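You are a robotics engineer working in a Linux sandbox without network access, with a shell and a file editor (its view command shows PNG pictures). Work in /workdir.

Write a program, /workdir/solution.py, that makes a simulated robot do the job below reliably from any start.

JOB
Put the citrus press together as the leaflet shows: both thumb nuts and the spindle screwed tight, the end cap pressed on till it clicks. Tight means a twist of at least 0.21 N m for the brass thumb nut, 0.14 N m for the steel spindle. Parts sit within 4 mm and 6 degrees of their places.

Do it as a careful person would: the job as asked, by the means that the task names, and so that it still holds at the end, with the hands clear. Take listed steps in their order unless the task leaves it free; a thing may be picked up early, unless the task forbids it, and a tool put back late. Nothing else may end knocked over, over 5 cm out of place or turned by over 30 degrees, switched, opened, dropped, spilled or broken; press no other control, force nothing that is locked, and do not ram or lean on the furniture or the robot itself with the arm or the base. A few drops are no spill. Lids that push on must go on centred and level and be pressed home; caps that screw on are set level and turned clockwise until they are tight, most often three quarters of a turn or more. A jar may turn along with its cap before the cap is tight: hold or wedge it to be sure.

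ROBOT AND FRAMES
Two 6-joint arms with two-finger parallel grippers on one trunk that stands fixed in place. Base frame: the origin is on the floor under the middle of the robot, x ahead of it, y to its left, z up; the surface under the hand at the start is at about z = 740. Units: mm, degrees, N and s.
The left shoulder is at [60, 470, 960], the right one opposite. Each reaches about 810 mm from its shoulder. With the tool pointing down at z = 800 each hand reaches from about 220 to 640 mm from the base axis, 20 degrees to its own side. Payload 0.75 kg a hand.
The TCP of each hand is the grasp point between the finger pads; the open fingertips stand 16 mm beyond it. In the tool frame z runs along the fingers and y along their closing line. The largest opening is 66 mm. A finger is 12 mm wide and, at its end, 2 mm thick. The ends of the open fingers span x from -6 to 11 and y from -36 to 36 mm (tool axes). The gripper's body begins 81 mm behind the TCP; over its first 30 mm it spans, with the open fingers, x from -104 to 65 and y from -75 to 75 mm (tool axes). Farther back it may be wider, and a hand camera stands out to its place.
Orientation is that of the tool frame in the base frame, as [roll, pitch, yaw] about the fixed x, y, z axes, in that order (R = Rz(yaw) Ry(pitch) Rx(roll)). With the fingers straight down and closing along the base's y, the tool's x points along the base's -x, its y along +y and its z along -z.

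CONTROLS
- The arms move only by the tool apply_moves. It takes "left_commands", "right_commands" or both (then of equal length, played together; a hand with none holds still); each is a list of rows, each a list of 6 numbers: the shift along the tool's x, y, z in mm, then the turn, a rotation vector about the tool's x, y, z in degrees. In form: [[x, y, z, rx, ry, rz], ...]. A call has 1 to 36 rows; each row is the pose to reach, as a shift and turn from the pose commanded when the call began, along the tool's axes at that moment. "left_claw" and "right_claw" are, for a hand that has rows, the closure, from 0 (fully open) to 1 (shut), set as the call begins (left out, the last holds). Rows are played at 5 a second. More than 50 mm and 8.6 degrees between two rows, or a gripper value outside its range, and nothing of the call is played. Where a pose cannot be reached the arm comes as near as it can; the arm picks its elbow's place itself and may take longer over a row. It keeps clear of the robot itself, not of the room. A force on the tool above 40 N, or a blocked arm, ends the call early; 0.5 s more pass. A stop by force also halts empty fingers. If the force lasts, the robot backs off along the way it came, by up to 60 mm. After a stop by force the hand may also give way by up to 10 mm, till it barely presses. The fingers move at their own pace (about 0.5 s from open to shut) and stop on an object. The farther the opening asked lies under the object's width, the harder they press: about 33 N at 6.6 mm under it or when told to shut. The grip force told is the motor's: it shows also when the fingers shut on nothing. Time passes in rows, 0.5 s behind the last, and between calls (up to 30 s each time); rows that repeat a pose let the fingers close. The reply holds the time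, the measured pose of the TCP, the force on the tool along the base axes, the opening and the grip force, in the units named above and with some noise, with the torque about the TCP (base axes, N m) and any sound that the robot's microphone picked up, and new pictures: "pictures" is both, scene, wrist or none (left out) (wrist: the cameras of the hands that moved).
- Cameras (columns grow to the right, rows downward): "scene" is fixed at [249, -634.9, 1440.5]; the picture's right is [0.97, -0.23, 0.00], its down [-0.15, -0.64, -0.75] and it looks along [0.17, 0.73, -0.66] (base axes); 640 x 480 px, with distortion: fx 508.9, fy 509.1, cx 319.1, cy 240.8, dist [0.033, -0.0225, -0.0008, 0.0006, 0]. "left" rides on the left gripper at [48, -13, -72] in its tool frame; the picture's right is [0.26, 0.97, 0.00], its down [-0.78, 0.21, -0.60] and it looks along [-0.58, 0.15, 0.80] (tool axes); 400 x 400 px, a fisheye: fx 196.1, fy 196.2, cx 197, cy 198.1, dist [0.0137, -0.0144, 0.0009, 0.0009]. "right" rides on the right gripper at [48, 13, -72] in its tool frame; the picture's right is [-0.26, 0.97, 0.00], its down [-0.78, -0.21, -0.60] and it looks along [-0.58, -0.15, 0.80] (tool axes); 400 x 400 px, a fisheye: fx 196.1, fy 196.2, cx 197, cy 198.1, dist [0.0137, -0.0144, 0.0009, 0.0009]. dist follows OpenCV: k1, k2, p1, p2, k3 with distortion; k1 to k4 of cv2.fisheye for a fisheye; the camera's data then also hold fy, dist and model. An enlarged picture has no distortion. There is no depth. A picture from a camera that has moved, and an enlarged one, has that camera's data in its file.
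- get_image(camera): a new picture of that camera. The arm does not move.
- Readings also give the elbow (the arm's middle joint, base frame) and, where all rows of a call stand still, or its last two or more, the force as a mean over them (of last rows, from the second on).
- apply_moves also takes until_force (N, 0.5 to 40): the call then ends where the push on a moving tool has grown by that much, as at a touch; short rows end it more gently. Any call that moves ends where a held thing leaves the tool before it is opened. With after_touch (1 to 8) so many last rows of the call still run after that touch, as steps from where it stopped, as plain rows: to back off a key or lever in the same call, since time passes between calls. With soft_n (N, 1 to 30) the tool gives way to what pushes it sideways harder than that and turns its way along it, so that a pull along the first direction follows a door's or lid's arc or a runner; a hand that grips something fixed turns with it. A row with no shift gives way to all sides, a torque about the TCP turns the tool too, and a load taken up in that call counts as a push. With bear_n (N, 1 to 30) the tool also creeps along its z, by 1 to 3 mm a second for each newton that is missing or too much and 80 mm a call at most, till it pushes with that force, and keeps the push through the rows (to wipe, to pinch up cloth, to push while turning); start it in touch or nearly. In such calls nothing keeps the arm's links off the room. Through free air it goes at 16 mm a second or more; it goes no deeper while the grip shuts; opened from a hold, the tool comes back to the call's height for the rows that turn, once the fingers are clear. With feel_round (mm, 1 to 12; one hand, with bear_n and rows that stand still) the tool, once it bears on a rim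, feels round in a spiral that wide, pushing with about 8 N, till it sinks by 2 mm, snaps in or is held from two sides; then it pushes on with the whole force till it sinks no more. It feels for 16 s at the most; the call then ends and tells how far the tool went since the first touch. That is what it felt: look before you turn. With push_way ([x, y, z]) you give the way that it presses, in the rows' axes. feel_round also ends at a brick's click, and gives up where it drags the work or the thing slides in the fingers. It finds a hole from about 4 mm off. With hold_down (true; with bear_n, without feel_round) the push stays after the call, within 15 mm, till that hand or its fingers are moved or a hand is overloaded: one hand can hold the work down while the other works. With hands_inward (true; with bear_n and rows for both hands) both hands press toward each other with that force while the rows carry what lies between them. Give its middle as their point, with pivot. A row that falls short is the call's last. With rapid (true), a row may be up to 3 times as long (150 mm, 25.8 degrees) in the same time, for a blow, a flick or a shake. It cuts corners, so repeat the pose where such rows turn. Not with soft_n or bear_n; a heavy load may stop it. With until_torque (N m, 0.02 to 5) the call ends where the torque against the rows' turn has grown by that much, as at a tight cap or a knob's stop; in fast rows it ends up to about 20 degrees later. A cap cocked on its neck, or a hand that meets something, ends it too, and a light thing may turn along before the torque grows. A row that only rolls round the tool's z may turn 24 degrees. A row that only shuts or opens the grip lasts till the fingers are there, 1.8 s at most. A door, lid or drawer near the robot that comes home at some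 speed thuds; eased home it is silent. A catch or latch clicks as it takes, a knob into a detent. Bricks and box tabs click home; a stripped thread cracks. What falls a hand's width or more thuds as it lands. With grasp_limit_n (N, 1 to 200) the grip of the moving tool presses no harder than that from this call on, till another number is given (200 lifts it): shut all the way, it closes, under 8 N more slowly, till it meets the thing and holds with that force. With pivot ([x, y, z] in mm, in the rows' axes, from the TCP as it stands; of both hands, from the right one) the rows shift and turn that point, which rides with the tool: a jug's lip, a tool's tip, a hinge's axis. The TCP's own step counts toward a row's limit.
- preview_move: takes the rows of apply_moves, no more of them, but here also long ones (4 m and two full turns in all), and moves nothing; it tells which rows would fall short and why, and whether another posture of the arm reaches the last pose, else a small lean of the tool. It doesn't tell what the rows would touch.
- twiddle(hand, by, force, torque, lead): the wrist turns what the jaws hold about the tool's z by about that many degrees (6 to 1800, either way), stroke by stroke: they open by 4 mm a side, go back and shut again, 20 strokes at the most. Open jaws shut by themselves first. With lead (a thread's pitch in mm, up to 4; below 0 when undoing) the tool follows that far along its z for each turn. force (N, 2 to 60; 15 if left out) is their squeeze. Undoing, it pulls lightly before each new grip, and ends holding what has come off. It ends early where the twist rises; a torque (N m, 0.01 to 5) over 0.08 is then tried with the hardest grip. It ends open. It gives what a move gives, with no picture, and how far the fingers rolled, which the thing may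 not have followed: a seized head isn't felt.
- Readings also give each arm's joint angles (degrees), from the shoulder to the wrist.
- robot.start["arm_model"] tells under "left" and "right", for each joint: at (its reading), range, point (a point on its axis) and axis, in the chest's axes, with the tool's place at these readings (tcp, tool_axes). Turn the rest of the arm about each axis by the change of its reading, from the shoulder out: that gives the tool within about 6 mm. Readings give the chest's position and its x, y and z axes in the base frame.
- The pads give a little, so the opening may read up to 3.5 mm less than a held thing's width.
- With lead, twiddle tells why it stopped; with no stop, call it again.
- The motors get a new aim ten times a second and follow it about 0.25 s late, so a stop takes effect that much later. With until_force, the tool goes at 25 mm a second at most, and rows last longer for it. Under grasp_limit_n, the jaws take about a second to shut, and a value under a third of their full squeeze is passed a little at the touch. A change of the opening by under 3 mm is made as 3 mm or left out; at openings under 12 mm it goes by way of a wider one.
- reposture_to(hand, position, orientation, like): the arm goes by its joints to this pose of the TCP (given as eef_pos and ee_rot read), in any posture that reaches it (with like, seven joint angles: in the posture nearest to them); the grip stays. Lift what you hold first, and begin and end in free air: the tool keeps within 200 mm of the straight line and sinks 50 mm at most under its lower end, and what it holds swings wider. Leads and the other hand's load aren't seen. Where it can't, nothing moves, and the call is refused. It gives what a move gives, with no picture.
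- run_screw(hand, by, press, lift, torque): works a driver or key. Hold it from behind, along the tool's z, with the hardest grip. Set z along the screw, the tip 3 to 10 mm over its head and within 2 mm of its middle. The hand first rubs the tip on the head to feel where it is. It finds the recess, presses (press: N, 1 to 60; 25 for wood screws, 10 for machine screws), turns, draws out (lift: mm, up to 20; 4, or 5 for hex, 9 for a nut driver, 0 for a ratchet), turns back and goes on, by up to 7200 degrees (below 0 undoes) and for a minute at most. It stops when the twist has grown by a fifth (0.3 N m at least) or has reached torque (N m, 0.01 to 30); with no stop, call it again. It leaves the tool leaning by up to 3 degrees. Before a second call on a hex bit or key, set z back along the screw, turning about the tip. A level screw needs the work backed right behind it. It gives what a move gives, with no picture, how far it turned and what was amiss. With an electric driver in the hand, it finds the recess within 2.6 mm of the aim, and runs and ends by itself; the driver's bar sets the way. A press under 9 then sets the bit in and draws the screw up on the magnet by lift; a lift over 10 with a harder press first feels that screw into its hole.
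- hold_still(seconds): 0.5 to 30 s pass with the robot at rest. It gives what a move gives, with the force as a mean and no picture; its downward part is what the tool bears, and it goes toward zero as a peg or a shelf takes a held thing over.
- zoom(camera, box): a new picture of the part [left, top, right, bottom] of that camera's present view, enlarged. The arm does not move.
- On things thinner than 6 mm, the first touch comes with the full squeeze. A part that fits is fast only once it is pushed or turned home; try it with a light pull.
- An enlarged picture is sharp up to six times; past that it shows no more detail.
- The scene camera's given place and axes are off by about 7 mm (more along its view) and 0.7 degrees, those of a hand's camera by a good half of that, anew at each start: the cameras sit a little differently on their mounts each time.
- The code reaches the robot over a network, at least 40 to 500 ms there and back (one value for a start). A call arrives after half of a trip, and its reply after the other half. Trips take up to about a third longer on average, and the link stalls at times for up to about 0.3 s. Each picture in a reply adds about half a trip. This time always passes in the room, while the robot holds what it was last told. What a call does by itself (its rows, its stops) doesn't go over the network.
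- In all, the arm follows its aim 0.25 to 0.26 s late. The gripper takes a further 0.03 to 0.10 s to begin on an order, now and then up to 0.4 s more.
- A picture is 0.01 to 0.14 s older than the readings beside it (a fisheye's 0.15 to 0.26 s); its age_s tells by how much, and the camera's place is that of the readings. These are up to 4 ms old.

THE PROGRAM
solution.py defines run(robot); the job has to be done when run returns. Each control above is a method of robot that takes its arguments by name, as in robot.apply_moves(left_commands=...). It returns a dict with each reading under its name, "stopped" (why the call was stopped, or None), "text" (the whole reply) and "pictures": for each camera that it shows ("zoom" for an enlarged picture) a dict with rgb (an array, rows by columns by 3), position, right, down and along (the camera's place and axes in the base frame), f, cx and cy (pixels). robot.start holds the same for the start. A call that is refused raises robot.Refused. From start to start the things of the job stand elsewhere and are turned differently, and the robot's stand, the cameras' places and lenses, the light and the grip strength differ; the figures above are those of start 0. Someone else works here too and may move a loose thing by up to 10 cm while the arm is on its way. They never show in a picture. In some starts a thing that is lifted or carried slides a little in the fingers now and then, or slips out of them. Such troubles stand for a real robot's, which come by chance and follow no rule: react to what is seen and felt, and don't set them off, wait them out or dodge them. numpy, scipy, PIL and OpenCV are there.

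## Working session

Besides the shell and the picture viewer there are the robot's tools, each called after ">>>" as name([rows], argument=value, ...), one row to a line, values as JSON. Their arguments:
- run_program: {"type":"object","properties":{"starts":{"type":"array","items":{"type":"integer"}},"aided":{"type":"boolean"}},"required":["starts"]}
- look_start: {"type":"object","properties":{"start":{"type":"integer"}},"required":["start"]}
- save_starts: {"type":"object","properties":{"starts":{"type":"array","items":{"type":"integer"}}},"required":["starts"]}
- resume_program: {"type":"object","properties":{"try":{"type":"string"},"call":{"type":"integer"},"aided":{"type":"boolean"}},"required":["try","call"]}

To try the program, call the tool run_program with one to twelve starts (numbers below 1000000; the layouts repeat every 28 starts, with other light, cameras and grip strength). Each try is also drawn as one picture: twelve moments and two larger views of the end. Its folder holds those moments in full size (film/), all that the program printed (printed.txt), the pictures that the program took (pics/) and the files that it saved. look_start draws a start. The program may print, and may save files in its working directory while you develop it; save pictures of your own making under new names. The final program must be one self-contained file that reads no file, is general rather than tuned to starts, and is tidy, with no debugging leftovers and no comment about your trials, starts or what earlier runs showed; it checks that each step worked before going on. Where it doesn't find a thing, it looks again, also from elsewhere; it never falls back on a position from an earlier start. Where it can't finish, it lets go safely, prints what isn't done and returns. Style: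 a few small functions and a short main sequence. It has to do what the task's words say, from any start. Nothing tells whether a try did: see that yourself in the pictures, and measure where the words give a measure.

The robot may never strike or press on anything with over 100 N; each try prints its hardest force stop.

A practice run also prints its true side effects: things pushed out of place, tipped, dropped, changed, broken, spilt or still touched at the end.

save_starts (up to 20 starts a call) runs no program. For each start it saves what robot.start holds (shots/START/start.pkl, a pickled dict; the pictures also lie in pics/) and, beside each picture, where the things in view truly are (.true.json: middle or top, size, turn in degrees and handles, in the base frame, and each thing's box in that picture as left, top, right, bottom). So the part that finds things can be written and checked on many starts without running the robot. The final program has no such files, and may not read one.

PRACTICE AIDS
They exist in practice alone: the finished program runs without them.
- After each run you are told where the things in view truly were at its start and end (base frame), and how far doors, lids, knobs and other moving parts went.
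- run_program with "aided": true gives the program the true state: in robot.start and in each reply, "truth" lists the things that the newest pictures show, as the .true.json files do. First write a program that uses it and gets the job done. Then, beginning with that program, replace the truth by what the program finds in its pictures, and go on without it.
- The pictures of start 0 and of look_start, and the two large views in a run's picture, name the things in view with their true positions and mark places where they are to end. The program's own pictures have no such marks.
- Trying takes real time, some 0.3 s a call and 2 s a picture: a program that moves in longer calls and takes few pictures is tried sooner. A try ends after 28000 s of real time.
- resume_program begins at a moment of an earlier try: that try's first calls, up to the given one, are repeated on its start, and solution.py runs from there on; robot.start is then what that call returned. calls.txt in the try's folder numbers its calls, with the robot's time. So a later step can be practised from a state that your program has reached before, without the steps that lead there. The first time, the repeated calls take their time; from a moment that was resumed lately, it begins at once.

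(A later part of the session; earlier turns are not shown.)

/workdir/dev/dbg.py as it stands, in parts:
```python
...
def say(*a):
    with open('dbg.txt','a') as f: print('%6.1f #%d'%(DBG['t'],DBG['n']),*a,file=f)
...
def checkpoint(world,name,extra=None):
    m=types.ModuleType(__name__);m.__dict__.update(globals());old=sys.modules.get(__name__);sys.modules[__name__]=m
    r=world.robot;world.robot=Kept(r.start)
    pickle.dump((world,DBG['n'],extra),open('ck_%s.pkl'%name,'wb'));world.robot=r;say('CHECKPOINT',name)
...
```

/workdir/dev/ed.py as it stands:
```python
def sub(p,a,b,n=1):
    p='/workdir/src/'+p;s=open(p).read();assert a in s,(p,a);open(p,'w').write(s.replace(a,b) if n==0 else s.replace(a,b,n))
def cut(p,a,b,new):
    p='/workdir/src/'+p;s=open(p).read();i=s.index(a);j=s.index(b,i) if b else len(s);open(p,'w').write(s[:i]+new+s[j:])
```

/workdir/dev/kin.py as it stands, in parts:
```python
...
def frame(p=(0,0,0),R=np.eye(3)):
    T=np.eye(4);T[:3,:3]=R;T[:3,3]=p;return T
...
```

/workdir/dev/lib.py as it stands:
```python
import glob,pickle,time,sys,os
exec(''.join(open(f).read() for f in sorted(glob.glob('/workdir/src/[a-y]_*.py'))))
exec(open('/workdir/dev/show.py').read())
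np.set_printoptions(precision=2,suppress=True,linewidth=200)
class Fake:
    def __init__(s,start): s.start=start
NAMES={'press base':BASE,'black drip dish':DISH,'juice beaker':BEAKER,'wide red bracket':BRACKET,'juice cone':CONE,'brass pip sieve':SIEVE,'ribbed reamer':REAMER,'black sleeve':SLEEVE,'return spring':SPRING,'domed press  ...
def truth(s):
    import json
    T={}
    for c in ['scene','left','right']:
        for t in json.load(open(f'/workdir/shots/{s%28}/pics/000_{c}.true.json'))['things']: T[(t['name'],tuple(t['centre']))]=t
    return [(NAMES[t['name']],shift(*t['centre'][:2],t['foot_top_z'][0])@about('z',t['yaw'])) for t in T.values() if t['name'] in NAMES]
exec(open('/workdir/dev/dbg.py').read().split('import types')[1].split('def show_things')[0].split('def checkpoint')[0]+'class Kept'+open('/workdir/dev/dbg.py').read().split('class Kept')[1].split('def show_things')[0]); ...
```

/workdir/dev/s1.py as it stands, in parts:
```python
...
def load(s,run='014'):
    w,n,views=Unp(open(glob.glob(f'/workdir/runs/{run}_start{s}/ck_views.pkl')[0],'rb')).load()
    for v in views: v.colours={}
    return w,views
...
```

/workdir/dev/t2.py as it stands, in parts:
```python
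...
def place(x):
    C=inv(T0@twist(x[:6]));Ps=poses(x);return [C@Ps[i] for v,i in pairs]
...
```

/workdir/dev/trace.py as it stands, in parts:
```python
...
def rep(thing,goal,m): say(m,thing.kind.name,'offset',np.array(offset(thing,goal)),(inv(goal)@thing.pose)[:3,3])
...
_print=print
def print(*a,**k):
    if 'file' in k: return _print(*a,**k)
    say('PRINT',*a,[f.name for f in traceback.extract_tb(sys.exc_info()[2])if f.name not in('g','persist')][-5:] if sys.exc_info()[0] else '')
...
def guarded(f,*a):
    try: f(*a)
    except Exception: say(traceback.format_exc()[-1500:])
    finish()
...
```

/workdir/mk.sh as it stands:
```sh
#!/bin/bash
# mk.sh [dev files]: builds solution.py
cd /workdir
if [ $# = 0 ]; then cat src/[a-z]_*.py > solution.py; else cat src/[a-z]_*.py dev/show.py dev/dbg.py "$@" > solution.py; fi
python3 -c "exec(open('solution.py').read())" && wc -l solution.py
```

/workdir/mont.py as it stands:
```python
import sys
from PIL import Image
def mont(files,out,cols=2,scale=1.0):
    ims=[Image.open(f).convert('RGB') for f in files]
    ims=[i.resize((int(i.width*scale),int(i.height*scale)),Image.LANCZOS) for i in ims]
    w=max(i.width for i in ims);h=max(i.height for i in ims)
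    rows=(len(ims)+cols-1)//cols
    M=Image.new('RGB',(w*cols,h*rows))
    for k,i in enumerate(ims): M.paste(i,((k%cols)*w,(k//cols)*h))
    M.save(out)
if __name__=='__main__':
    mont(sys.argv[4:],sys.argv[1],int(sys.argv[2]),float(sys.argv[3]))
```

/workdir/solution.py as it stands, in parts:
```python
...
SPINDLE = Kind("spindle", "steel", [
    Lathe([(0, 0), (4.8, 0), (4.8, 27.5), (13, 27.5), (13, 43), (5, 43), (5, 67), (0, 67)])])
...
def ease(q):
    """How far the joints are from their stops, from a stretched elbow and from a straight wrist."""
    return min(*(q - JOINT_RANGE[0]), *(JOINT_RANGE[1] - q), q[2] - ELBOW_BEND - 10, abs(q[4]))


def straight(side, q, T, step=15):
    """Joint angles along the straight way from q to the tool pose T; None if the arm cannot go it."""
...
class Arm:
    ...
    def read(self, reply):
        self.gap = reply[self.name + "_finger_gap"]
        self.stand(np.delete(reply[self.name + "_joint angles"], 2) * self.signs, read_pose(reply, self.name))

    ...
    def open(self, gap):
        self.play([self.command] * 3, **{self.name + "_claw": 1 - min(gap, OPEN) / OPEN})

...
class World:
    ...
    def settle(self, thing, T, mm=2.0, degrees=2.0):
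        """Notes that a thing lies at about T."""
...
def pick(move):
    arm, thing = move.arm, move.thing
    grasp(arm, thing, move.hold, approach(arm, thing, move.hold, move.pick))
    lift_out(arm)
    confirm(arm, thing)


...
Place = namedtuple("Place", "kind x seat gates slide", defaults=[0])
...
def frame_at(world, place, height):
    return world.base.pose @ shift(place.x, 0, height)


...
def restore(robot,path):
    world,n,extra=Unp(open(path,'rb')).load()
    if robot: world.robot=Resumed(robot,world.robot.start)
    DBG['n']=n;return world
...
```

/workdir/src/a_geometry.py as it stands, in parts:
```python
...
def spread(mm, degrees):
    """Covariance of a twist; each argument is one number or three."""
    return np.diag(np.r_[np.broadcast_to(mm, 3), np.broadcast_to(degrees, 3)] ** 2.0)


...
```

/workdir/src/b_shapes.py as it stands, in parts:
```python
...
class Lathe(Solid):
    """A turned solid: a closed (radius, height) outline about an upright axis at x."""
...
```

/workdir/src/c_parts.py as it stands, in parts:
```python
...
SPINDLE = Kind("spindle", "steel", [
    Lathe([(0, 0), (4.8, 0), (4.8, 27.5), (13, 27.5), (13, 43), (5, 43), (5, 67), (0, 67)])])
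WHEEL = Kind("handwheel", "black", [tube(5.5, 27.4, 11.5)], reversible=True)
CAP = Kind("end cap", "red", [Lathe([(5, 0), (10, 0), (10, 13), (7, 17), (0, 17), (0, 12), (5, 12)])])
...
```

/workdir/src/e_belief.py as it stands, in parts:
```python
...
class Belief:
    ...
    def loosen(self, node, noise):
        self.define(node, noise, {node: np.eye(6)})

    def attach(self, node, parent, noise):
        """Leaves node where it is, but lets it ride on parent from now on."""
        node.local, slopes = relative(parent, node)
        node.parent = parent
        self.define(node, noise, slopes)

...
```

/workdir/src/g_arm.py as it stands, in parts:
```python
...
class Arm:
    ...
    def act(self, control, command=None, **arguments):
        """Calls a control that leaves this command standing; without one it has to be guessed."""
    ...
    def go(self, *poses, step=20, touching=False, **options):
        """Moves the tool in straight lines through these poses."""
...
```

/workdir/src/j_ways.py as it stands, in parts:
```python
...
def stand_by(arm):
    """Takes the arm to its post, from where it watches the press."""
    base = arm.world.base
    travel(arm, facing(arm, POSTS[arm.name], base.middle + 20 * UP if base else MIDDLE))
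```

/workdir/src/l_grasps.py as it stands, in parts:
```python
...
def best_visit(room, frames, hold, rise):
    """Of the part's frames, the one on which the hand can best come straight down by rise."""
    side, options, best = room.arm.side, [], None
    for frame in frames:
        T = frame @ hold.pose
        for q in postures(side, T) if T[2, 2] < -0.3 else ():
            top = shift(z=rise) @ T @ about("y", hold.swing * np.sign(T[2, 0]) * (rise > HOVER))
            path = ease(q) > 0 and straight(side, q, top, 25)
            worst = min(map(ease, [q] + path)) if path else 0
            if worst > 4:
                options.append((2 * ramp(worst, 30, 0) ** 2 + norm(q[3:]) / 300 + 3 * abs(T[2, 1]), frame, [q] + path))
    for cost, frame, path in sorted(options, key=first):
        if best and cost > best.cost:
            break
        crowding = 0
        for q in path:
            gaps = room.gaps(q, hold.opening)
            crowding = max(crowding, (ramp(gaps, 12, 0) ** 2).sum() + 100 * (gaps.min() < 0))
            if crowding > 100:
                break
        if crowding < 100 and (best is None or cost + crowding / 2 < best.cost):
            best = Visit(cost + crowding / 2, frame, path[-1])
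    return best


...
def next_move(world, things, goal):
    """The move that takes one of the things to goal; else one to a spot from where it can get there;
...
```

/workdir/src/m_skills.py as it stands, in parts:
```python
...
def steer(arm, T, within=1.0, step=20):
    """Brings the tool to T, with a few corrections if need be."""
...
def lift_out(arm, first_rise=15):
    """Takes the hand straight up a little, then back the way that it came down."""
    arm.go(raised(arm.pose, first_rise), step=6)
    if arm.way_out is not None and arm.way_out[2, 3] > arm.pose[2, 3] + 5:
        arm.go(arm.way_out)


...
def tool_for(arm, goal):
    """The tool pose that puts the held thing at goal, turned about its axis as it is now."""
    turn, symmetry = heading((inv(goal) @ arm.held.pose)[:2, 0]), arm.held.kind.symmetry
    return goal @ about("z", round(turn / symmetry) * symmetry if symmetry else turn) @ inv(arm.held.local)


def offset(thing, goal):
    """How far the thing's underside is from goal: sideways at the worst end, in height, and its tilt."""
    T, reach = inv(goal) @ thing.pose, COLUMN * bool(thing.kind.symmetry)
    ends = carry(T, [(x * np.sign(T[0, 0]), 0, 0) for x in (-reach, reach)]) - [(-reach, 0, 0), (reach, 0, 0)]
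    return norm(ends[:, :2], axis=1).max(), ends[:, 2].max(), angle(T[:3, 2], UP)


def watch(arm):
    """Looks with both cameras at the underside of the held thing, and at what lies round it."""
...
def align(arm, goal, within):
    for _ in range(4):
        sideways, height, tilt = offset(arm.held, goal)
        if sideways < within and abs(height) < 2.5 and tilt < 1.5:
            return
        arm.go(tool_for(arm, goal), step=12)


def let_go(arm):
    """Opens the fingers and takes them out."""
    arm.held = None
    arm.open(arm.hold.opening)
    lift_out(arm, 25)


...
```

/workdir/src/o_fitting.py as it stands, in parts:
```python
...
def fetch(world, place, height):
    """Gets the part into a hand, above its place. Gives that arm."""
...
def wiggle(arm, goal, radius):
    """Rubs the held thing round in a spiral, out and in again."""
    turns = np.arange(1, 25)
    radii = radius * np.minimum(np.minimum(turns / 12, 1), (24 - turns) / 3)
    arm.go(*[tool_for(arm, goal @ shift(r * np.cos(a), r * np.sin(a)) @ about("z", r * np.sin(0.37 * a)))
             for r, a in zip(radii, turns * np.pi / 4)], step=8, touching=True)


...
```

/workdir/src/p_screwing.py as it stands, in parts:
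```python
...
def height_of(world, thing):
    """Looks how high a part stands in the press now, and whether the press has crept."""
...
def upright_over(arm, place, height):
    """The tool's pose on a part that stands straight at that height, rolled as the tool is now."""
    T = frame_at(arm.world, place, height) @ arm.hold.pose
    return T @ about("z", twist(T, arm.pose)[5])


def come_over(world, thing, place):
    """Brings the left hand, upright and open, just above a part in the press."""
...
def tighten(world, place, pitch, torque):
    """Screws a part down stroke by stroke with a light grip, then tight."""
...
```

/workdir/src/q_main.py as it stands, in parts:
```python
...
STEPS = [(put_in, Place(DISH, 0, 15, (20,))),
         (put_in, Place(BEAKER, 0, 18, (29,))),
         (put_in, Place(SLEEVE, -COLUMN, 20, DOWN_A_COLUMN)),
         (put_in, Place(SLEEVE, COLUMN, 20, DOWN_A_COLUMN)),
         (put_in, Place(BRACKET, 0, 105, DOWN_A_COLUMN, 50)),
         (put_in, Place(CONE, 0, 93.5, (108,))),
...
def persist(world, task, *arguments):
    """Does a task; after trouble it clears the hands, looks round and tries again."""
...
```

```bash
cd /workdir
python3 - <<'E'
import sys;sys.path.insert(0,'dev')
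from ed import *
sub('l_grasps.py','''            path = ease(q) > 0 and straight(side, q, top, 25)
            worst = min(map(ease, [q] + path)) if path else 0
            if worst > 4:''','''            path = ease(q - error) > 0 and straight(side, q, top, 25)
            worst = min(map(ease, np.array([q] + path) - error)) if path else 0
            if worst > 1.5:''')
sub('l_grasps.py','''    side, options, best = room.arm.side, [], None
''','''    side, error, options, best = room.arm.side, room.arm.joints - room.arm.command, [], None
''')
E
./mk.sh dev/trace.py dev/r5.py
cat > /tmp/a.py <<'E'
import os;os.chdir('/tmp')
exec(open('/workdir/solution.py').read())
w=restore(None,'/workdir/runs/023_start1/ck_spring-.pkl')
for a in w.arms: _print(a.name,a.joints-a.command,a.offsets.value)
sp=[t for t in w.things if t.kind is SPINDLE]
t0=time.time()
for _ in range(3):
    m,f=next_move(w,sp,frame_at(w,Place(SPINDLE,0,214,()),214));_print(f,m.arm.name,m.hold.tilt,m.hold.width,m.cost,m.place.frame[:3,3],m.pick.above,time.time()-t0)
    if f: break
    w.settle(m.thing,m.place.frame)
E
python3 /tmp/a.py; python3 - <<'E'
import pickle
s=pickle.load(open('/workdir/shots/1/start.pkl','rb'))
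for j in s['arm_model']['left']['joints'] if 'joints' in s['arm_model']['left'] else s['arm_model']['left']: print(j)
E
```

```text
2130 solution.py
left [-1.7   0.6   0.52  5.29  0.13 -0.28] [-1.51  0.31  0.24  4.91  0.25 -0.05]
right [ 1.75  0.91  0.47 -5.3  -0.27  1.95] [ 1.48  0.25  0.11 -4.12 -0.6   0.77]
False left 90 15.5 6.080464109145634 [461.5 375.  753. ] [-29.59  57.6   45.61 -42.65  52.47  68.86] 3.4709091186523438
True left 70 26 3.3916352819711175 [411.38 121.69 953.98] [-10.46  41.26  69.41  -3.56  89.02  -9.78] 4.442467451095581
at
range
point
axis
slides
tcp
tool_axes
```

>>> resume_program(try="023_start1", call=795)

```text
start 1: the program ran to its end; ended at 1176 s after 129 calls; force stops 0; side effects: none; picture: runs/028_start1/film.png
truly, at the start (base frame, mm): press base middle [449.0, 123.0, 857.0], turned -88.0 degrees; black drip dish middle [628.0, 314.0, 747.0], turned -85.0 degrees; juice beaker middle [708.0, 296.0, 770.0], turned 82.0 degrees; wide red bracket middle [539.0, 308.0, 744.0], turned -92.0 degrees; juice cone middle [352.0, -39.0, 754.0], turned -156.0 degrees; brass pip sieve middle [295.0, -163.0, 748.0], turned -110.0 degrees; ribbed reamer middle [314.0, -246.0, 757.0], turned -56.0 degrees; black sleeve middle [642.0, -131.0, 782.0], turned 98.0 degrees; return spring middle [519.0, -287.0, 767.0], turned 11.0 degrees; black sleeve middle [548.0, -28.0, 782.0], turned 60.0 degrees; return spring middle [385.0, -222.0, 767.0], turned 22.0 degrees; domed press plate middle [381.0, 322.0, 751.0], turned -88.0 degrees; narrow red bridge middle [299.0, 342.0, 747.0], turned -78.0 degrees; black handwheel middle [336.0, 193.0, 746.0], turned 79.0 degrees; brass thumb nut middle [357.0, 115.0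, 747.0], turned 83.0 degrees; brass thumb nut middle [546.0, 162.0, 747.0], turned 58.0 degrees
truly, at the end (base frame, mm): press base middle [412.0, 119.0, 857.0], turned -111.0 degrees; black drip dish middle [412.0, 118.0, 761.0], turned -64.0 degrees; juice beaker middle [414.0, 117.0, 788.0], turned 89.0 degrees; wide red bracket middle [412.0, 119.0, 849.0], turned 69.0 degrees; juice cone middle [411.0, 118.0, 847.0], turned -148.0 degrees; brass pip sieve middle [411.0, 118.0, 863.0], turned -41.0 degrees; ribbed reamer middle [410.0, 119.0, 885.0], turned -104.0 degrees; black sleeve middle [434.0, 173.0, 802.0], turned -174.0 degrees; return spring middle [519.0, -287.0, 767.0], turned 11.0 degrees; black sleeve middle [392.0, 65.0, 802.0], turned 43.0 degrees; return spring middle [391.0, 65.0, 880.0], turned 90.0 degrees; domed press plate middle [381.0, 322.0, 751.0], turned -88.0 degrees; narrow red bridge middle [412.0, 118.0, 954.0], turned -111.0 degrees; black handwheel middle [305.0, 185.0, 746.0], turned 79.0 degrees; brass thumb nut middle [286.0, 14.0, 747.0], turned 81.0 degrees; brass thumb nut middle [546.0, 162.0, 747.0], turned 58.0 degrees
```

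```bash
cd /workdir/runs/028_start1; grep -v '^ *[0-9.]* #[0-9]*  *\(go\|follow\)' dbg.txt | cut -c1-220 | tail -70
```

```text
1071.0 #813   cal l 813 base 0.76 n376 s1.0
1071.0 #814   cal r 814 base 0.82 n338 s1.0
1075.2 #816   cal l 816 base 0.74 n285 s0.5
1079.2 #824   cal l 824 base 0.75 n42 s0.9
1083.5 #832   cal l 832 base 0.85 n187 s0.8
1087.7 #840   cal l 840 base 0.79 n186 s0.9
1097.5 #849   cal r 849 base 0.92 n102 s0.6
1101.3 #857   cal r 857 base 0.70 n315 s1.6
1105.7 #865   cal r 865 base 0.66 n156 s1.7
1110.1 #873   cal r 873 base 0.87 n161 s1.2
1116.4 #880 base(411,122,-0) sleev(433,175,20) sleev(390,67,20) brack(411,122,105) cap(308,101,-0) rack(504,-169,-0) dish(412,120,14) reame(412,121,126,T3) plate(379,325,0) cone(412,120,93) nut(544,165,-0) sieve(411,120,
1116.4 #880 PICK bridge left [304. 335.] -> [411. 122. 946.] tilt 0 cost 1.8
1124.8 #883   look l r87 plate 0.66 n221 s1.1; bridge 0.84 n259 s1.3
1126.9 #885   look l r87 plate 0.63 n156 s1.1; bridge 0.78 n233 s1.1
1133.5 #890   look l r87 plate 0.69 n131 s0.5; bridge 0.88 n271 s0.9
1133.5 #890   held gap 29.7 in hand [ 0.31  0.05 -0.03 -0.94 -0.03  0.  ]
1138.3 #892   look r r32 base 0.79 n199 s0.8; bridge 0.87 n241 s0.9
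1138.3 #893   look r r32 base 0.71 n117 s0.5; bridge 0.87 n245 s0.5
1138.3 #894   cal l 894 None
1138.3 #894   look l r32 bridge 0.85 n395 s1.2
1138.3 #895   look l r32 base 0.56 n71 s1.3; bridge 0.86 n177 s1.7
1141.2 #897   look r r32 base 0.86 n171 s0.4; bridge 0.88 n259 s0.9
1141.2 #898   look r r32 base 0.82 n123 s0.3; bridge 0.88 n263 s0.9
1141.2 #899   cal l 899 None
1141.2 #899   look l r32 bridge 0.85 n397 s0.9
1141.2 #900   look l r32 base 0.70 n75 s1.1; bridge 0.86 n173 s1.7
1146.8 #904   look r r32 base 0.87 n118 s0.4; bridge 0.88 n265 s1.0
1146.8 #905   look r r32 base 0.88 n90 s0.3; bridge 0.86 n265 s0.7
1146.8 #906   cal l 906 None
1146.8 #906   look l r32 bridge 0.85 n393 s1.1
1146.8 #907   look l r32 base 0.75 n68 s1.1; bridge 0.88 n164 s1.6
1146.8 #907  gate 235 bridge offset [ 1.76 -7.98  0.13] [-1.09  1.01 -7.99]
1151.5 #910   look r r32 base 0.71 n114 s0.9; bridge 0.82 n257 s0.9
1151.5 #911   look r r32 base 0.70 n117 s0.9; bridge 0.81 n261 s0.7
1151.5 #912   look l r32 base 0.55 n47 s1.1; bridge 0.90 n360 s1.2
1151.5 #913   look l r32 base 0.73 n86 s1.5; bridge 0.92 n152 s1.2
1161.4 #918   look l r89 base 0.82 n163 s0.9; bracket 0.92 n93 s1.4; X reamer 0.44 n77 s1.6; cone 0.81 n50 s3.5; sieve 0.88 n110 s1.7; spring 0.68 n89 s1.9; bridge 0.97 n331 s1.2
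1161.4 #919   look r r89 base 0.74 n112 s1.0; bracket 0.82 n57 s1.5; X reamer 0.43 n44 s2.1; cone 0.68 n29 s2.0; sieve 0.65 n74 s3.2; spring 0.47 n73 s0.9; bridge 0.85 n286 s2.0
1161.4 #919 DONE bridge offset [1.11 1.38 0.37] [-0.28 -1.    1.33]
1161.4 #919 CHECKPOINT bridge
1161.4 #919 PICK spindle left [593.  32.] -> [471. 276. 753.] tilt 90 cost 6.7
1175.3 #923   look l r48 X spindle 0.36 n227 s2.4
1175.3 #924   look l r62 X spindle 0.40 n171 s1.4
1175.3 #924 Traceback (most recent call last):
  File "solution.py", line 2096, in guarded
    try: f(*a)
         ~^^^^
  File "solution.py", line 2121, in main
    sp=probe(world,Place(SPINDLE,0,214,(221,)),(217,214,211,208,205))
  File "solution.py", line 2108, in probe
    arm=fetch(world,place,place.seat);at=functools.partial(frame_at,world,place)
  File "solution.py", line 1767, in fetch
    set_down(move)
    ~~~~~~~~^^^^^^
  File "solution.py", line 1618, in set_down
    pick(move)
    ~~~~^^^^^^
  File "solution.py", line 2074, in g
    r=f(*a,**k)
  File "solution.py", line 1559, in pick
    grasp(arm, thing, move.hold, approach(arm, thing, move.hold, move.pick))
                                 ~~~~~~~~^^^^^^^^^^^^^^^^^^^^^^^^^^^^^^^^^^
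  File "solution.py", line 1539, in approach
    confirm(arm, thing)
    ~~~~~~~^^^^^^^^^^^^
  File "solution.py", line 1516, in confirm
    raise Trouble(f"the {thing.kind.name} is not where it was")
<run_path>.Trouble: the spindle is not where it was

1175.3 #924 real 143 s cpu 17 s
```

```bash
cd /workdir/runs/028_start1; python3 ../../mont.py /tmp/m.png 2 1 v0923.jpg v0924.jpg
```

```text
(no output)
```

View /tmp/m.png

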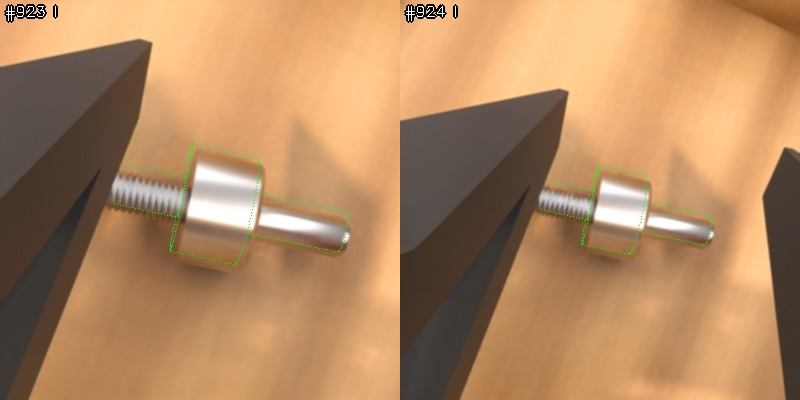

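```bash
cd /workdir/runs/028_start1; ls pics | tail -5; python3 - <<'E'
import cv2,glob
f=sorted(glob.glob('pics/*zoom*.png'))[-2]
im=cv2.imread(f);print(f,im.shape)
cv2.imwrite('/tmp/m.png',cv2.resize(im[110:310,90:390],None,fx=4,fy=4,interpolation=cv2.INTER_CUBIC))
E
```

```text
976_zoom.png
980_zoom.json
980_zoom.png
981_zoom.json
981_zoom.png
pics/980_zoom.png (400, 400, 3)
```

View /tmp/m.png

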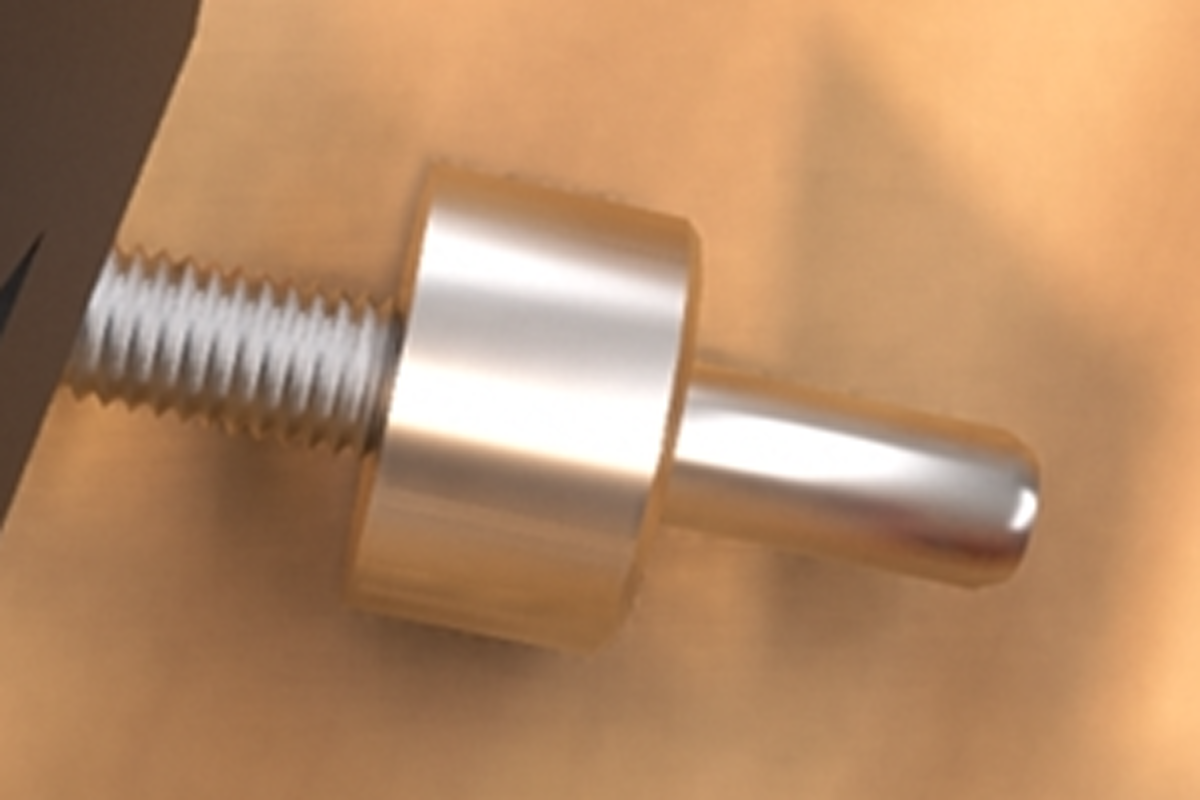

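```bash
cd /workdir; python3 - <<'E'
import sys;sys.path.insert(0,'dev')
from ed import *
sub('c_parts.py','''    Lathe([(0, 0), (4.8, 0), (4.8, 27.5), (13, 27.5), (13, 43), (5, 43), (5, 67), (0, 67)])])''','''    Lathe([(0, 0), (4.8, 0), (4.8, 27.5), (13, 27.5), (13, 42.5), (12, 43.5), (5, 43.5), (5, 65), (3, 67), (0, 67)])],
    crispness=0.65)''')
E
cat > dev/r5.py <<'E'
TRIES=2
def probe(world,place,hs):
    arm=fetch(world,place,place.seat);at=functools.partial(frame_at,world,place)
    g=place.gates[0];arm.go(tool_for(arm,at(g+7)),step=12);watch(arm);align(arm,at(g+4),.8)
    for h in hs:
        arm.go(tool_for(arm,at(h)),step=3,touching=True);watch(arm);rep(arm.held,at(0),'PROBE %g'%h)
        if offset(arm.held,at(h))[1]>2 and offset(arm.held,at(g))[1]>-1.5: wiggle(arm,at(h),2);watch(arm);rep(arm.held,at(0),'PROBE %g'%h)
        if offset(arm.held,at(h))[1]>2: break
    thing=arm.held
    world.belief.attach(thing,world.base,spread(1,1.5));let_go(arm);stand_by(arm)
    world.belief.loosen(thing,spread(1,6));height_of(world,thing);return thing
def run(robot):
    def main():
        world=restore(robot,'/workdir/runs/023_start1/ck_spring-.pkl')
        for step in STEPS[11:12]: persist(world,*step)
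        out=[]
        persist(world,lambda w,p,h:out.append(probe(w,p,h)),Place(SPINDLE,0,214,(221,)),(217,214,211,208,205))
        tighten(world,Place(SPINDLE,0,193.7,()),1.5,.14);checkpoint(world,'spindle_tight')
        persist(world,lambda w,p,h:out.append(probe(w,p,h)),Place(WHEEL,0,237,(260.7,)),(256,250,244,238,234))
        place=Place(CAP,0,252,(260.7,))
        persist(world,lambda w,p,h:out.append(probe(w,p,h)),place,(257,254,251,248));cap=out[-1]
        arm=come_over(world,cap,place);arm.open(0);steer(arm,upright_over(arm,place,height_of(world,cap)+3),1,6)
        for n in (12,20,30):
            r=arm.act('apply_moves',left_commands=[[0]*6]*12,bear_n=n);say('BEAR',n,r['text'].replace('\n','|')[:900],[k for k in r]);height_of(world,cap)
        lift_out(arm);stand_by(arm);height_of(world,cap)
    guarded(main)
E
./mk.sh dev/trace.py dev/r5.py
```

```text
2132 solution.py
```

>>> resume_program(try="023_start1", call=795)

```text
start 1: the program ran to its end; ended at 1488 s after 291 calls; force stops 0; side effects: none; picture: runs/029_start1/film.png
truly, at the start (base frame, mm): press base middle [449.0, 123.0, 857.0], turned -88.0 degrees; black drip dish middle [628.0, 314.0, 747.0], turned -85.0 degrees; juice beaker middle [708.0, 296.0, 770.0], turned 82.0 degrees; wide red bracket middle [539.0, 308.0, 744.0], turned -92.0 degrees; juice cone middle [352.0, -39.0, 754.0], turned -156.0 degrees; brass pip sieve middle [295.0, -163.0, 748.0], turned -110.0 degrees; ribbed reamer middle [314.0, -246.0, 757.0], turned -56.0 degrees; black sleeve middle [642.0, -131.0, 782.0], turned 98.0 degrees; return spring middle [519.0, -287.0, 767.0], turned 11.0 degrees; black sleeve middle [548.0, -28.0, 782.0], turned 60.0 degrees; return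 spring middle [385.0, -222.0, 767.0], turned 22.0 degrees; domed press plate middle [381.0, 322.0, 751.0], turned -88.0 degrees; narrow red bridge middle [299.0, 342.0, 747.0], turned -78.0 degrees; black handwheel middle [336.0, 193.0, 746.0], turned 79.0 degrees; brass thumb nut middle [357.0, 115.0, 747.0], turned 83.0 degrees; brass thumb nut middle [546.0, 162.0, 747.0], turned 58.0 degrees
truly, at the end (base frame, mm): press base middle [412.0, 119.0, 857.0], turned -111.0 degrees; black drip dish middle [412.0, 118.0, 761.0], turned -64.0 degrees; juice beaker middle [414.0, 117.0, 788.0], turned 89.0 degrees; wide red bracket middle [412.0, 119.0, 849.0], turned 69.0 degrees; juice cone middle [411.0, 118.0, 847.0], turned -148.0 degrees; brass pip sieve middle [411.0, 118.0, 863.0], turned -41.0 degrees; ribbed reamer middle [410.0, 119.0, 885.0], turned -104.0 degrees; black sleeve middle [433.0, 173.0, 802.0], turned -174.0 degrees; return spring middle [519.0, -287.0, 767.0], turned 11.0 degrees; black sleeve middle [392.0, 65.0, 802.0], turned 43.0 degrees; return spring middle [391.0, 65.0, 880.0], turned 90.0 degrees; domed press plate middle [381.0, 322.0, 751.0], turned -88.0 degrees; narrow red bridge middle [412.0, 118.0, 954.0], turned -111.0 degrees; black handwheel middle [412.0, 119.0, 983.0], turned 148.0 degrees; brass thumb nut middle [286.0, 14.0, 747.0], turned 81.0 degrees; brass thumb nut middle [546.0, 162.0, 747.0], turned 58.0 degrees
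```

```bash
cd /workdir/runs/029_start1; awk '/CHECKPOINT bridge/{p=1} p' dbg.txt | grep -v '^ *[0-9.]* #[0-9]*  *\(go\|follow\|cal\|look\)' | cut -c1-260 | tail -90
```

```text
1088.6 #833 CHECKPOINT bridge
1088.6 #833 PICK spindle left [593.  32.] -> [471. 276. 753.] tilt 90 cost 6.7
1113.8 #846   held gap 15.3 in hand [  15.41    0.16   43.27   -1.2  -153.26    0.74]
1135.1 #859 PICK spindle left [483. 310.] -> [412. 122. 954.] tilt 70 cost 3.2
1152.5 #870   held gap 25.7 in hand [ 0.1   0.29  0.06  0.21  2.03 -0.55]
1167.1 #880 PROBE 217 spindle offset [  1.   217.23   0.48] [  0.91  -0.39 217.23]
1169.5 #883 PROBE 214 spindle offset [  0.32 214.36   0.57] [ -0.3    0.09 214.36]
1171.8 #886 PROBE 211 spindle offset [  0.91 210.53   0.26] [ -0.81  -0.4  210.53]
1173.9 #889 PROBE 208 spindle offset [  1.17 208.54   0.2 ] [ -0.97  -0.66 208.54]
1176.2 #892 PROBE 205 spindle offset [  1.16 205.16   0.23] [ -1.01  -0.57 205.16]
1185.9 #898   AT [ -1.67  -0.09 203.03] tilt 0.5 base [411.26 121.38]
1185.9 #898 CHECKPOINT spindle
1191.9 #902   AT [ -1.44  -0.01 203.27] tilt 0.5 base [411.17 121.41]
1200.4 #908   AT [ -0.94   0.08 203.29] tilt 0.8 base [411.05 121.74]
1210.6 #912   ROLL 309 twist 0.02 lag 0.1 26.3 14.1 [3.5, -3.6, 0.4]
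1215.6 #915   AT [ -0.35   0.14 201.84] tilt 0.7 base [411.24 122.53]
1224.5 #918   ROLL 310 twist 0.01 lag 0.4 26.1 12.9 [-1.3, 0.8, -0.1]
1229.5 #921   AT [  0.05   0.21 200.36] tilt 0.7 base [411.15 122.88]
1238.5 #924   ROLL 310 twist 0.01 lag 0.6 26.1 13.6 [-0.5, -0.6, 0.6]
1243.6 #927   AT [  0.19   0.35 199.04] tilt 0.5 base [411.07 122.96]
1255.6 #933   ROLL 310 twist -0.02 lag 0.2 26.3 14.0 [4.0, -3.2, 2.4]
1260.7 #936   AT [  0.32   0.33 197.9 ] tilt 0.5 base [411.18 122.95]
1270.6 #940   ROLL 310 twist -0.03 lag 0.3 26.3 14.0 [4.3, -4.6, 0.0]
1275.6 #943   AT [  0.47   0.4  196.47] tilt 0.6 base [410.9  122.95]
1284.7 #946   ROLL 310 twist -0.04 lag 0.8 26.1 13.9 [2.9, -2.7, -0.2]
1289.7 #949   AT [  0.49   0.46 195.19] tilt 0.5 base [410.81 122.95]
1297.7 #951   ROLL 309 twist 0.16 lag 1.4 26.3 14.2 [-3.9, 2.0, -0.2]
1302.7 #954   AT [  0.6    0.46 194.04] tilt 0.8 base [411.2 123. ]
1307.9 #956   ROLL 2 twist 0.10 lag 1.2 25.7 25.0 [7.1, -6.0, 0.9]
1309.3 #957   ROLL 2 twist 0.18 lag 1.8 25.7 25.1 [4.6, -3.7, 0.2]
1310.6 #958   ROLL 2 twist 0.18 lag 1.6 25.7 24.7 [5.5, -5.0, 0.6]
1311.8 #959   ROLL 2 twist 0.22 lag 1.9 25.7 25.5 [1.7, -1.6, 0.0]
1328.4 #966 DONE spindle offset [0.35 0.09 0.28] [-0.3  -0.19  0.09]
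1328.4 #966 CHECKPOINT spindle_tight
1328.4 #966 PICK handwheel left [304. 187.] -> [412. 123. 977.] tilt 0 cost 2.1
1347.5 #977   held gap 54.0 in hand [ 0.26 -0.03  0.18 -0.16  0.3  -0.  ]
1366.9 #996 PROBE 256 handwheel offset [  1.17 255.34   1.78] [  0.22   1.15 255.34]
1371.5 #1000 PROBE 250 handwheel offset [  1.65 251.93   1.14] [ -0.82   1.43 251.93]
1375.0 #1007 PROBE 244 handwheel offset [  2.2  241.42   0.11] [  0.11  -2.2  241.42]
1382.1 #1011 PROBE 238 handwheel offset [  1.17 240.9    1.55] [  0.14   1.16 240.9 ]
1391.7 #1017   AT [  0.91   1.64 237.18] tilt 1.0 base [411.44 122.01]
1391.7 #1017 CHECKPOINT handwheel
1391.7 #1017 PICK end cap left [308. 102.] -> [412. 122. 992.] tilt 25 cost 3.1
1418.0 #1031   held gap 18.9 in hand [-0.25  0.25 -0.47  1.23  0.53 -0.57]
1434.1 #1044 PROBE 257 end cap offset [  0.4  255.75   0.49] [  0.26   0.3  255.75]
1436.3 #1047 PROBE 254 end cap offset [  0.14 253.17   0.46] [ -0.06   0.13 253.17]
1438.6 #1050 PROBE 251 end cap offset [  0.56 250.9    0.26] [ -0.48   0.29 250.9 ]
1441.0 #1053 PROBE 248 end cap offset [  0.84 250.63   0.39] [ -0.77  -0.34 250.63]
1449.7 #1059   AT [ -0.19  -0.2  250.63] tilt 2.3 base [411.36 121.65]
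1449.7 #1059 CHECKPOINT cap
1455.8 #1063   AT [  0.12  -0.22 250.41] tilt 0.9 base [411.53 121.77]
1459.9 #1067   AT [  0.07  -0.33 250.6 ] tilt 1.3 base [411.48 121.49]
1469.1 #1072 BEAR 12 time_s: 1469.1|left_eef_pos: [411.4, 117.6, 1025.8]|left_ee_rot: [-175.1, 2.5, 129.5]|left_ft_force: [2.7, 0.0, 16.5]|left_mean force: [1.3, -0.41, 12.32]|left_ft_torque: [0.22, 0.11, -0.03]|left_finger_gap: 0.0|left_grasp_force: 19.2|left
1469.1 #1074   AT [ -0.1   -0.44 249.97] tilt 0.8 base [411.84 121.22]
1473.7 #1075 BEAR 20 time_s: 1473.7|left_eef_pos: [412.2, 117.0, 1025.9]|left_ee_rot: [-175.2, 3.9, 129.8]|left_ft_force: [1.4, 0.4, 23.3]|left_mean force: [1.83, 0.25, 21.06]|left_ft_torque: [0.22, 0.11, 0.0]|left_finger_gap: 0.0|left_grasp_force: 20.0|left_j
1473.7 #1077   AT [ -0.12  -0.98 250.09] tilt 0.6 base [412.31 120.92]
1478.5 #1078 BEAR 30 time_s: 1478.5|left_eef_pos: [413.4, 116.5, 1025.9]|left_ee_rot: [-175.4, 5.1, 129.9]|left_ft_force: [-0.1, 2.4, 32.7]|left_mean force: [0.8, 1.73, 31.69]|left_ft_torque: [0.33, 0.15, -0.04]|left_finger_gap: 0.0|left_grasp_force: 19.8|left
1478.5 #1080   AT [ -0.07  -1.78 250.34] tilt 1.9 base [412.31 120.7 ]
1487.6 #1086   AT [ -0.39  -0.96 249.41] tilt 0.8 base [411.35 121.41]
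1487.6 #1086 real 536 s cpu 62 s
```

```bash
cd /workdir/runs/029_start1; grep -c SOUND dbg.txt; python3 - <<'E'
import pickle
L=pickle.load(open('log.pkl','rb'))
for c,k,b,r,n in L:
    if 'bear_n' in k or n in(1070,1071,1053,1054): print(n,{a:v for a,v in k.items() if 'commands' not in a},[l for l in r['text'].split('\n') if not l.startswith(('right','chest','left_joint','left_elbow'))],[x for x in r if not x.startswith(('left','right'))])
E
tail -22 dbg.txt | cut -c1-200; python3 ../../mont.py /tmp/m.png 4 1 v1066.jpg v1067.jpg v1073.jpg v1074.jpg v1079.jpg v1080.jpg v1085.jpg v1086.jpg
```

```text
0
1054 {'left_claw': np.float64(0.4545454545454546)} ['time_s: 1443.5', 'left_eef_pos: [411.4, 125.0, 1015.1]', 'left_ee_rot: [-173.5, 26.0, 132.8]', 'left_ft_force: [0.9, 0.2, 1.3]', 'left_mean force: [0.51, -0.54, 2.15]', 'left_ft_torque: [0.02, -0.06, 0.01]', 'left_finger_gap: 35.8', 'left_grasp_force: 0.1', "left joints allow a turn about the tool's z of: [160.0, -180.0]"] ['stopped', 'text', 'time_s', 'chest position', 'chest axes']
1070 {} ['time_s: 1465.0', 'left_eef_pos: [409.1, 119.7, 1028.7]', 'left_ee_rot: [-175.0, 1.1, 129.3]', 'left_ft_force: [-5.6, 4.8, -2.1]', 'left_ft_torque: [0.0, -0.03, 0.0]', 'left_finger_gap: 0.0', 'left_grasp_force: 20.3', "left joints allow a turn about the tool's z of: [160.0, -180.0]"] ['stopped', 'text', 'time_s', 'chest position', 'chest axes']
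1071 {} ['time_s: 1466.1', 'left_eef_pos: [409.2, 119.6, 1028.8]', 'left_ee_rot: [-175.0, 1.1, 129.3]', 'left_ft_force: [-4.2, 4.9, -1.7]', 'left_ft_torque: [0.03, -0.01, -0.04]', 'left_finger_gap: 0.0', 'left_grasp_force: 19.4', "left joints allow a turn about the tool's z of: [160.0, -180.0]"] ['stopped', 'text', 'time_s', 'chest position', 'chest axes']
1072 {'bear_n': 12} ['time_s: 1469.1', 'left_eef_pos: [411.4, 117.6, 1025.8]', 'left_ee_rot: [-175.1, 2.5, 129.5]', 'left_ft_force: [2.7, 0.0, 16.5]', 'left_mean force: [1.3, -0.41, 12.32]', 'left_ft_torque: [0.22, 0.11, -0.03]', 'left_finger_gap: 0.0', 'left_grasp_force: 19.2', "left joints allow a turn about the tool's z of: [160.0, -180.0]", 'heard: snap'] ['stopped', 'text', 'time_s', 'chest position', 'chest axes', 'heard']
1075 {'bear_n': 20} ['time_s: 1473.7', 'left_eef_pos: [412.2, 117.0, 1025.9]', 'left_ee_rot: [-175.2, 3.9, 129.8]', 'left_ft_force: [1.4, 0.4, 23.3]', 'left_mean force: [1.83, 0.25, 21.06]', 'left_ft_torque: [0.22, 0.11, 0.0]', 'left_finger_gap: 0.0', 'left_grasp_force: 20.0', "left joints allow a turn about the tool's z of: [160.0, -180.0]"] ['stopped', 'text', 'time_s', 'chest position', 'chest axes']
1078 {'bear_n': 30} ['time_s: 1478.5', 'left_eef_pos: [413.4, 116.5, 1025.9]', 'left_ee_rot: [-175.4, 5.1, 129.9]', 'left_ft_force: [-0.1, 2.4, 32.7]', 'left_mean force: [0.8, 1.73, 31.69]', 'left_ft_torque: [0.33, 0.15, -0.04]', 'left_finger_gap: 0.0', 'left_grasp_force: 19.8', "left joints allow a turn about the tool's z of: [160.0, -180.0]"] ['stopped', 'text', 'time_s', 'chest position', 'chest axes']
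1469.1 #1072 BEAR 12 time_s: 1469.1|left_eef_pos: [411.4, 117.6, 1025.8]|left_ee_rot: [-175.1, 2.5, 129.5]|left_ft_force: [2.7, 0.0, 16.5]|left_mean force: [1.3, -0.41, 12.32]|left_ft_torque: [0.22, 0
1469.1 #1073   cal l 1073 None
1469.1 #1073   look l r31 bridge 0.94 n52 s2.2; cap 0.66 n95 s1.2; handwheel 0.49 n201 s1.3
1469.1 #1074   look r r31 base 0.79 n41 s0.9; bridge 0.82 n209 s0.8; cap 0.51 n70 s1.6; spindle 0.59 n32 s0.2; X handwheel 0.26 n139 s2.5
1469.1 #1074   AT [ -0.1   -0.44 249.97] tilt 0.8 base [411.84 121.22]
1473.7 #1075 BEAR 20 time_s: 1473.7|left_eef_pos: [412.2, 117.0, 1025.9]|left_ee_rot: [-175.2, 3.9, 129.8]|left_ft_force: [1.4, 0.4, 23.3]|left_mean force: [1.83, 0.25, 21.06]|left_ft_torque: [0.22, 0
1473.7 #1076   cal l 1076 None
1473.7 #1076   look l r31 bridge 0.82 n67 s1.0; cap 0.67 n98 s1.0; X handwheel 0.43 n210 s2.2
1473.7 #1077   look r r31 base 0.69 n43 s0.5; bridge 0.81 n218 s2.0; cap 0.51 n74 s2.6; spindle 0.65 n36 s0.5; X handwheel 0.29 n146 s2.2
1473.7 #1077   AT [ -0.12  -0.98 250.09] tilt 0.6 base [412.31 120.92]
1478.5 #1078 BEAR 30 time_s: 1478.5|left_eef_pos: [413.4, 116.5, 1025.9]|left_ee_rot: [-175.4, 5.1, 129.9]|left_ft_force: [-0.1, 2.4, 32.7]|left_mean force: [0.8, 1.73, 31.69]|left_ft_torque: [0.33, 0
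1478.5 #1079   cal l 1079 None
1478.5 #1079   look l r31 bridge 0.68 n63 s1.6; cap 0.68 n100 s1.6; X handwheel 0.29 n184 s0.8
1478.5 #1080   look r r31 base 0.73 n38 s1.3; bridge 0.66 n212 s1.8; cap 0.49 n71 s3.3; spindle 0.60 n34 s0.9; X handwheel 0.23 n151 s1.3
1478.5 #1080   AT [ -0.07  -1.78 250.34] tilt 1.9 base [412.31 120.7 ]
1482.0 #1081     go l by [ 0.  0. 15.] err [ -0.2   0.3 -15. ] 1.43 F [-6.  6. 18.] 
1483.4 #1082     go l by [-4.5  0.6 41.2] err [ -5.6  -6.  -24.6] 3.29 F [-5.  4. -3.] 
1487.6 #1085   cal l 1085 None
1487.6 #1085   look l r31 
1487.6 #1086   look r r31 base 0.72 n42 s1.0; bridge 0.84 n208 s1.3; cap 0.53 n79 s3.5; spindle 0.69 n34 s0.3; handwheel 0.45 n149 s2.0
1487.6 #1086   AT [ -0.39  -0.96 249.41] tilt 0.8 base [411.35 121.41]
1487.6 #1086 real 536 s cpu 62 s
```

View /tmp/m.png

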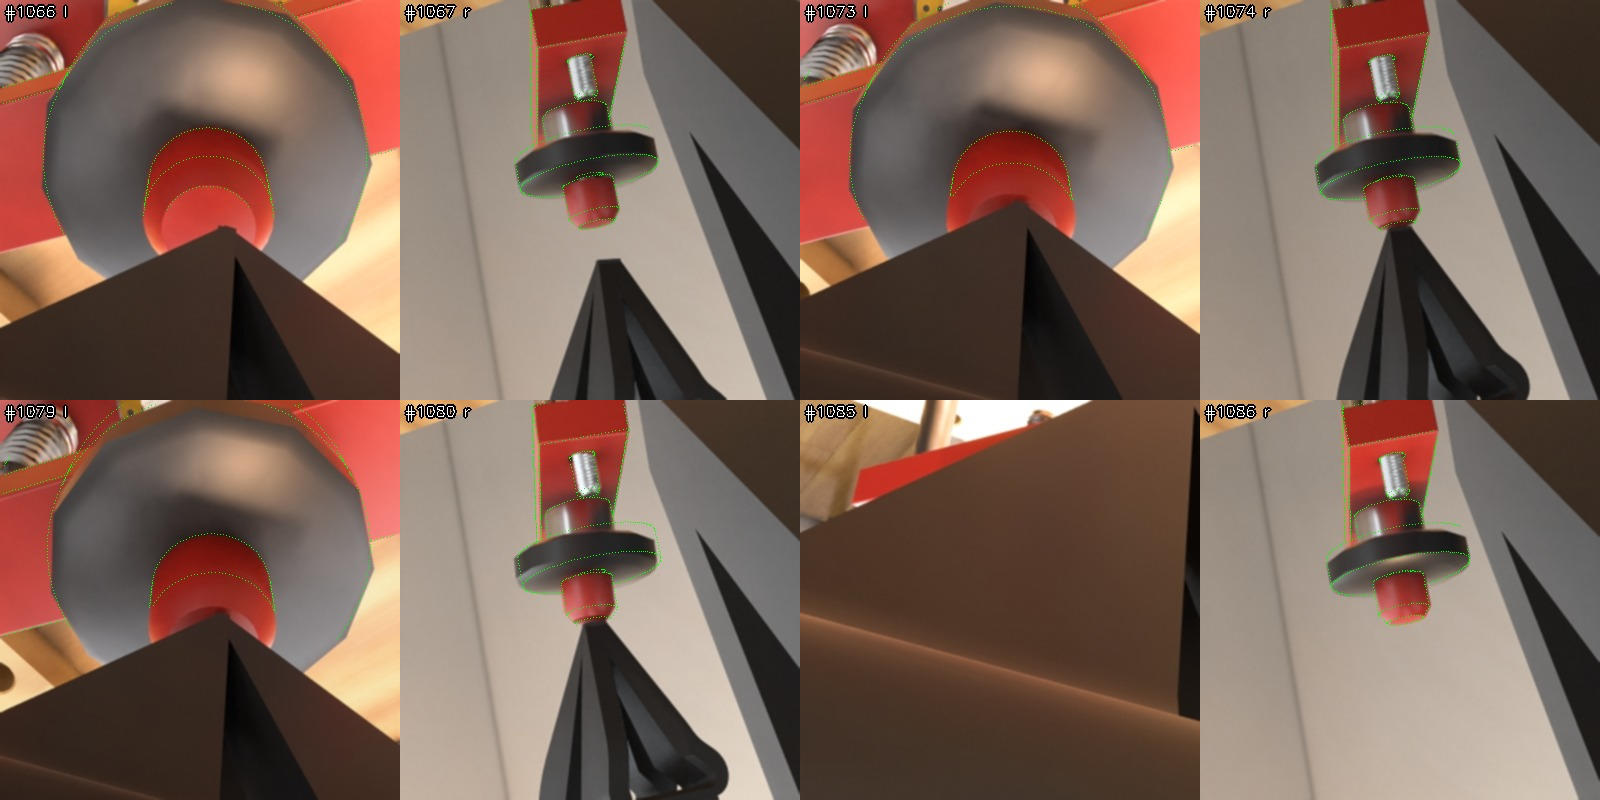

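```bash
cd /workdir
python3 - <<'E'
import pickle
L=pickle.load(open('/workdir/runs/029_start1/log.pkl','rb'))
print([(n,r['heard']) for c,k,b,r,n in L if 'heard' in r])
E
for r in 018_start19 019_start19 020_start19 020_start17 ; do echo $r; grep -A22 'TOW ' runs/$r/dbg.txt | grep -v 'cal\|follow' | cut -c1-170 | head -24; done; cat dev/s1.py | head -40
```

```text
[(1072, 'snap')]
018_start19
019_start19
020_start19
020_start17
exec(open('/workdir/dev/lib.py').read())
View.__getstate__=lambda s:{k:v for k,v in s.__dict__.items() if k not in('ridges','outlook')}
def load(s,run='014'):
    w,n,views=Unp(open(glob.glob(f'/workdir/runs/{run}_start{s}/ck_views.pkl')[0],'rb')).load()
    for v in views: v.colours={}
    return w,views
def report(w,s):
    T=truth(s);out=[]
    for k,P in T:
        d=[norm(t.middle[:2]-P[:2,3]) for t in w.things if t.kind is k]
        if not d or min(d)>6: out.append('%s %s'%(k.name,'MISSING' if not d else 'off %.0f'%min(d)))
    return out
def ortho(w,views,z=10,res=1.0):
    xs,ys=np.arange(800,200,-res),np.arange(560,-560,-res);cells=grid(xs,ys,[TABLE+z]);im=np.zeros((len(cells),3));best=np.zeros(len(cells))
    for v in views:
        px=v.project(carry(inv(v.camera.pose),cells));x,y=np.clip(px+.5,0,v.size-1).astype(int).T;ok=v.shows(px)&(v.outlook[y//8,x//8]>0)
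        q=unit(v.camera.pose[:3,3]-cells)[:,2]*ok;m=q>best;im[m]=v.image[y[m],x[m]];best[m]=q[m]
    im=np.uint8(im.reshape(len(xs),len(ys),3)).copy()
    for t in w.things:
        u=np.int32([(560-t.middle[1])/res,(800-t.middle[0])/res]);H=Hull(carry(t.pose,t.kind.skin[:, :]*[1,1,1])[:,:2]);P=H.corners[ConvexHull(H.corners).vertices]
        cv2.polylines(im,[np.int32(np.c_[560-P[:,1],800-P[:,0]]/res)],True,(0,255,0));cv2.putText(im,t.kind.name.split()[-1][:5],tuple(u+[8,-8]),0,.4,(0,0,255),1)
    return im
if __name__=='__main__':
  for s in map(int,sys.argv[1:]):
    w,views=load(s);t0=time.time();search(w,views,WHOLE_TABLE)
    print(s,len(views),'%.0f s'%(time.time()-t0),[k.name for k in missing(w)],report(w,s),[(t.kind.name,t.middle.round(),round(angle(t.pose[:3,2],UP))) for t in w.things if t.kind in(SPINDLE,CAP,RACK) or t.pose[2,2]<.99 or t.pose[2,3]>TABLE+2],flush=True)
    cv2.imwrite(f'/tmp/o{s}.png',ortho(w,views)[...,::-1])
```

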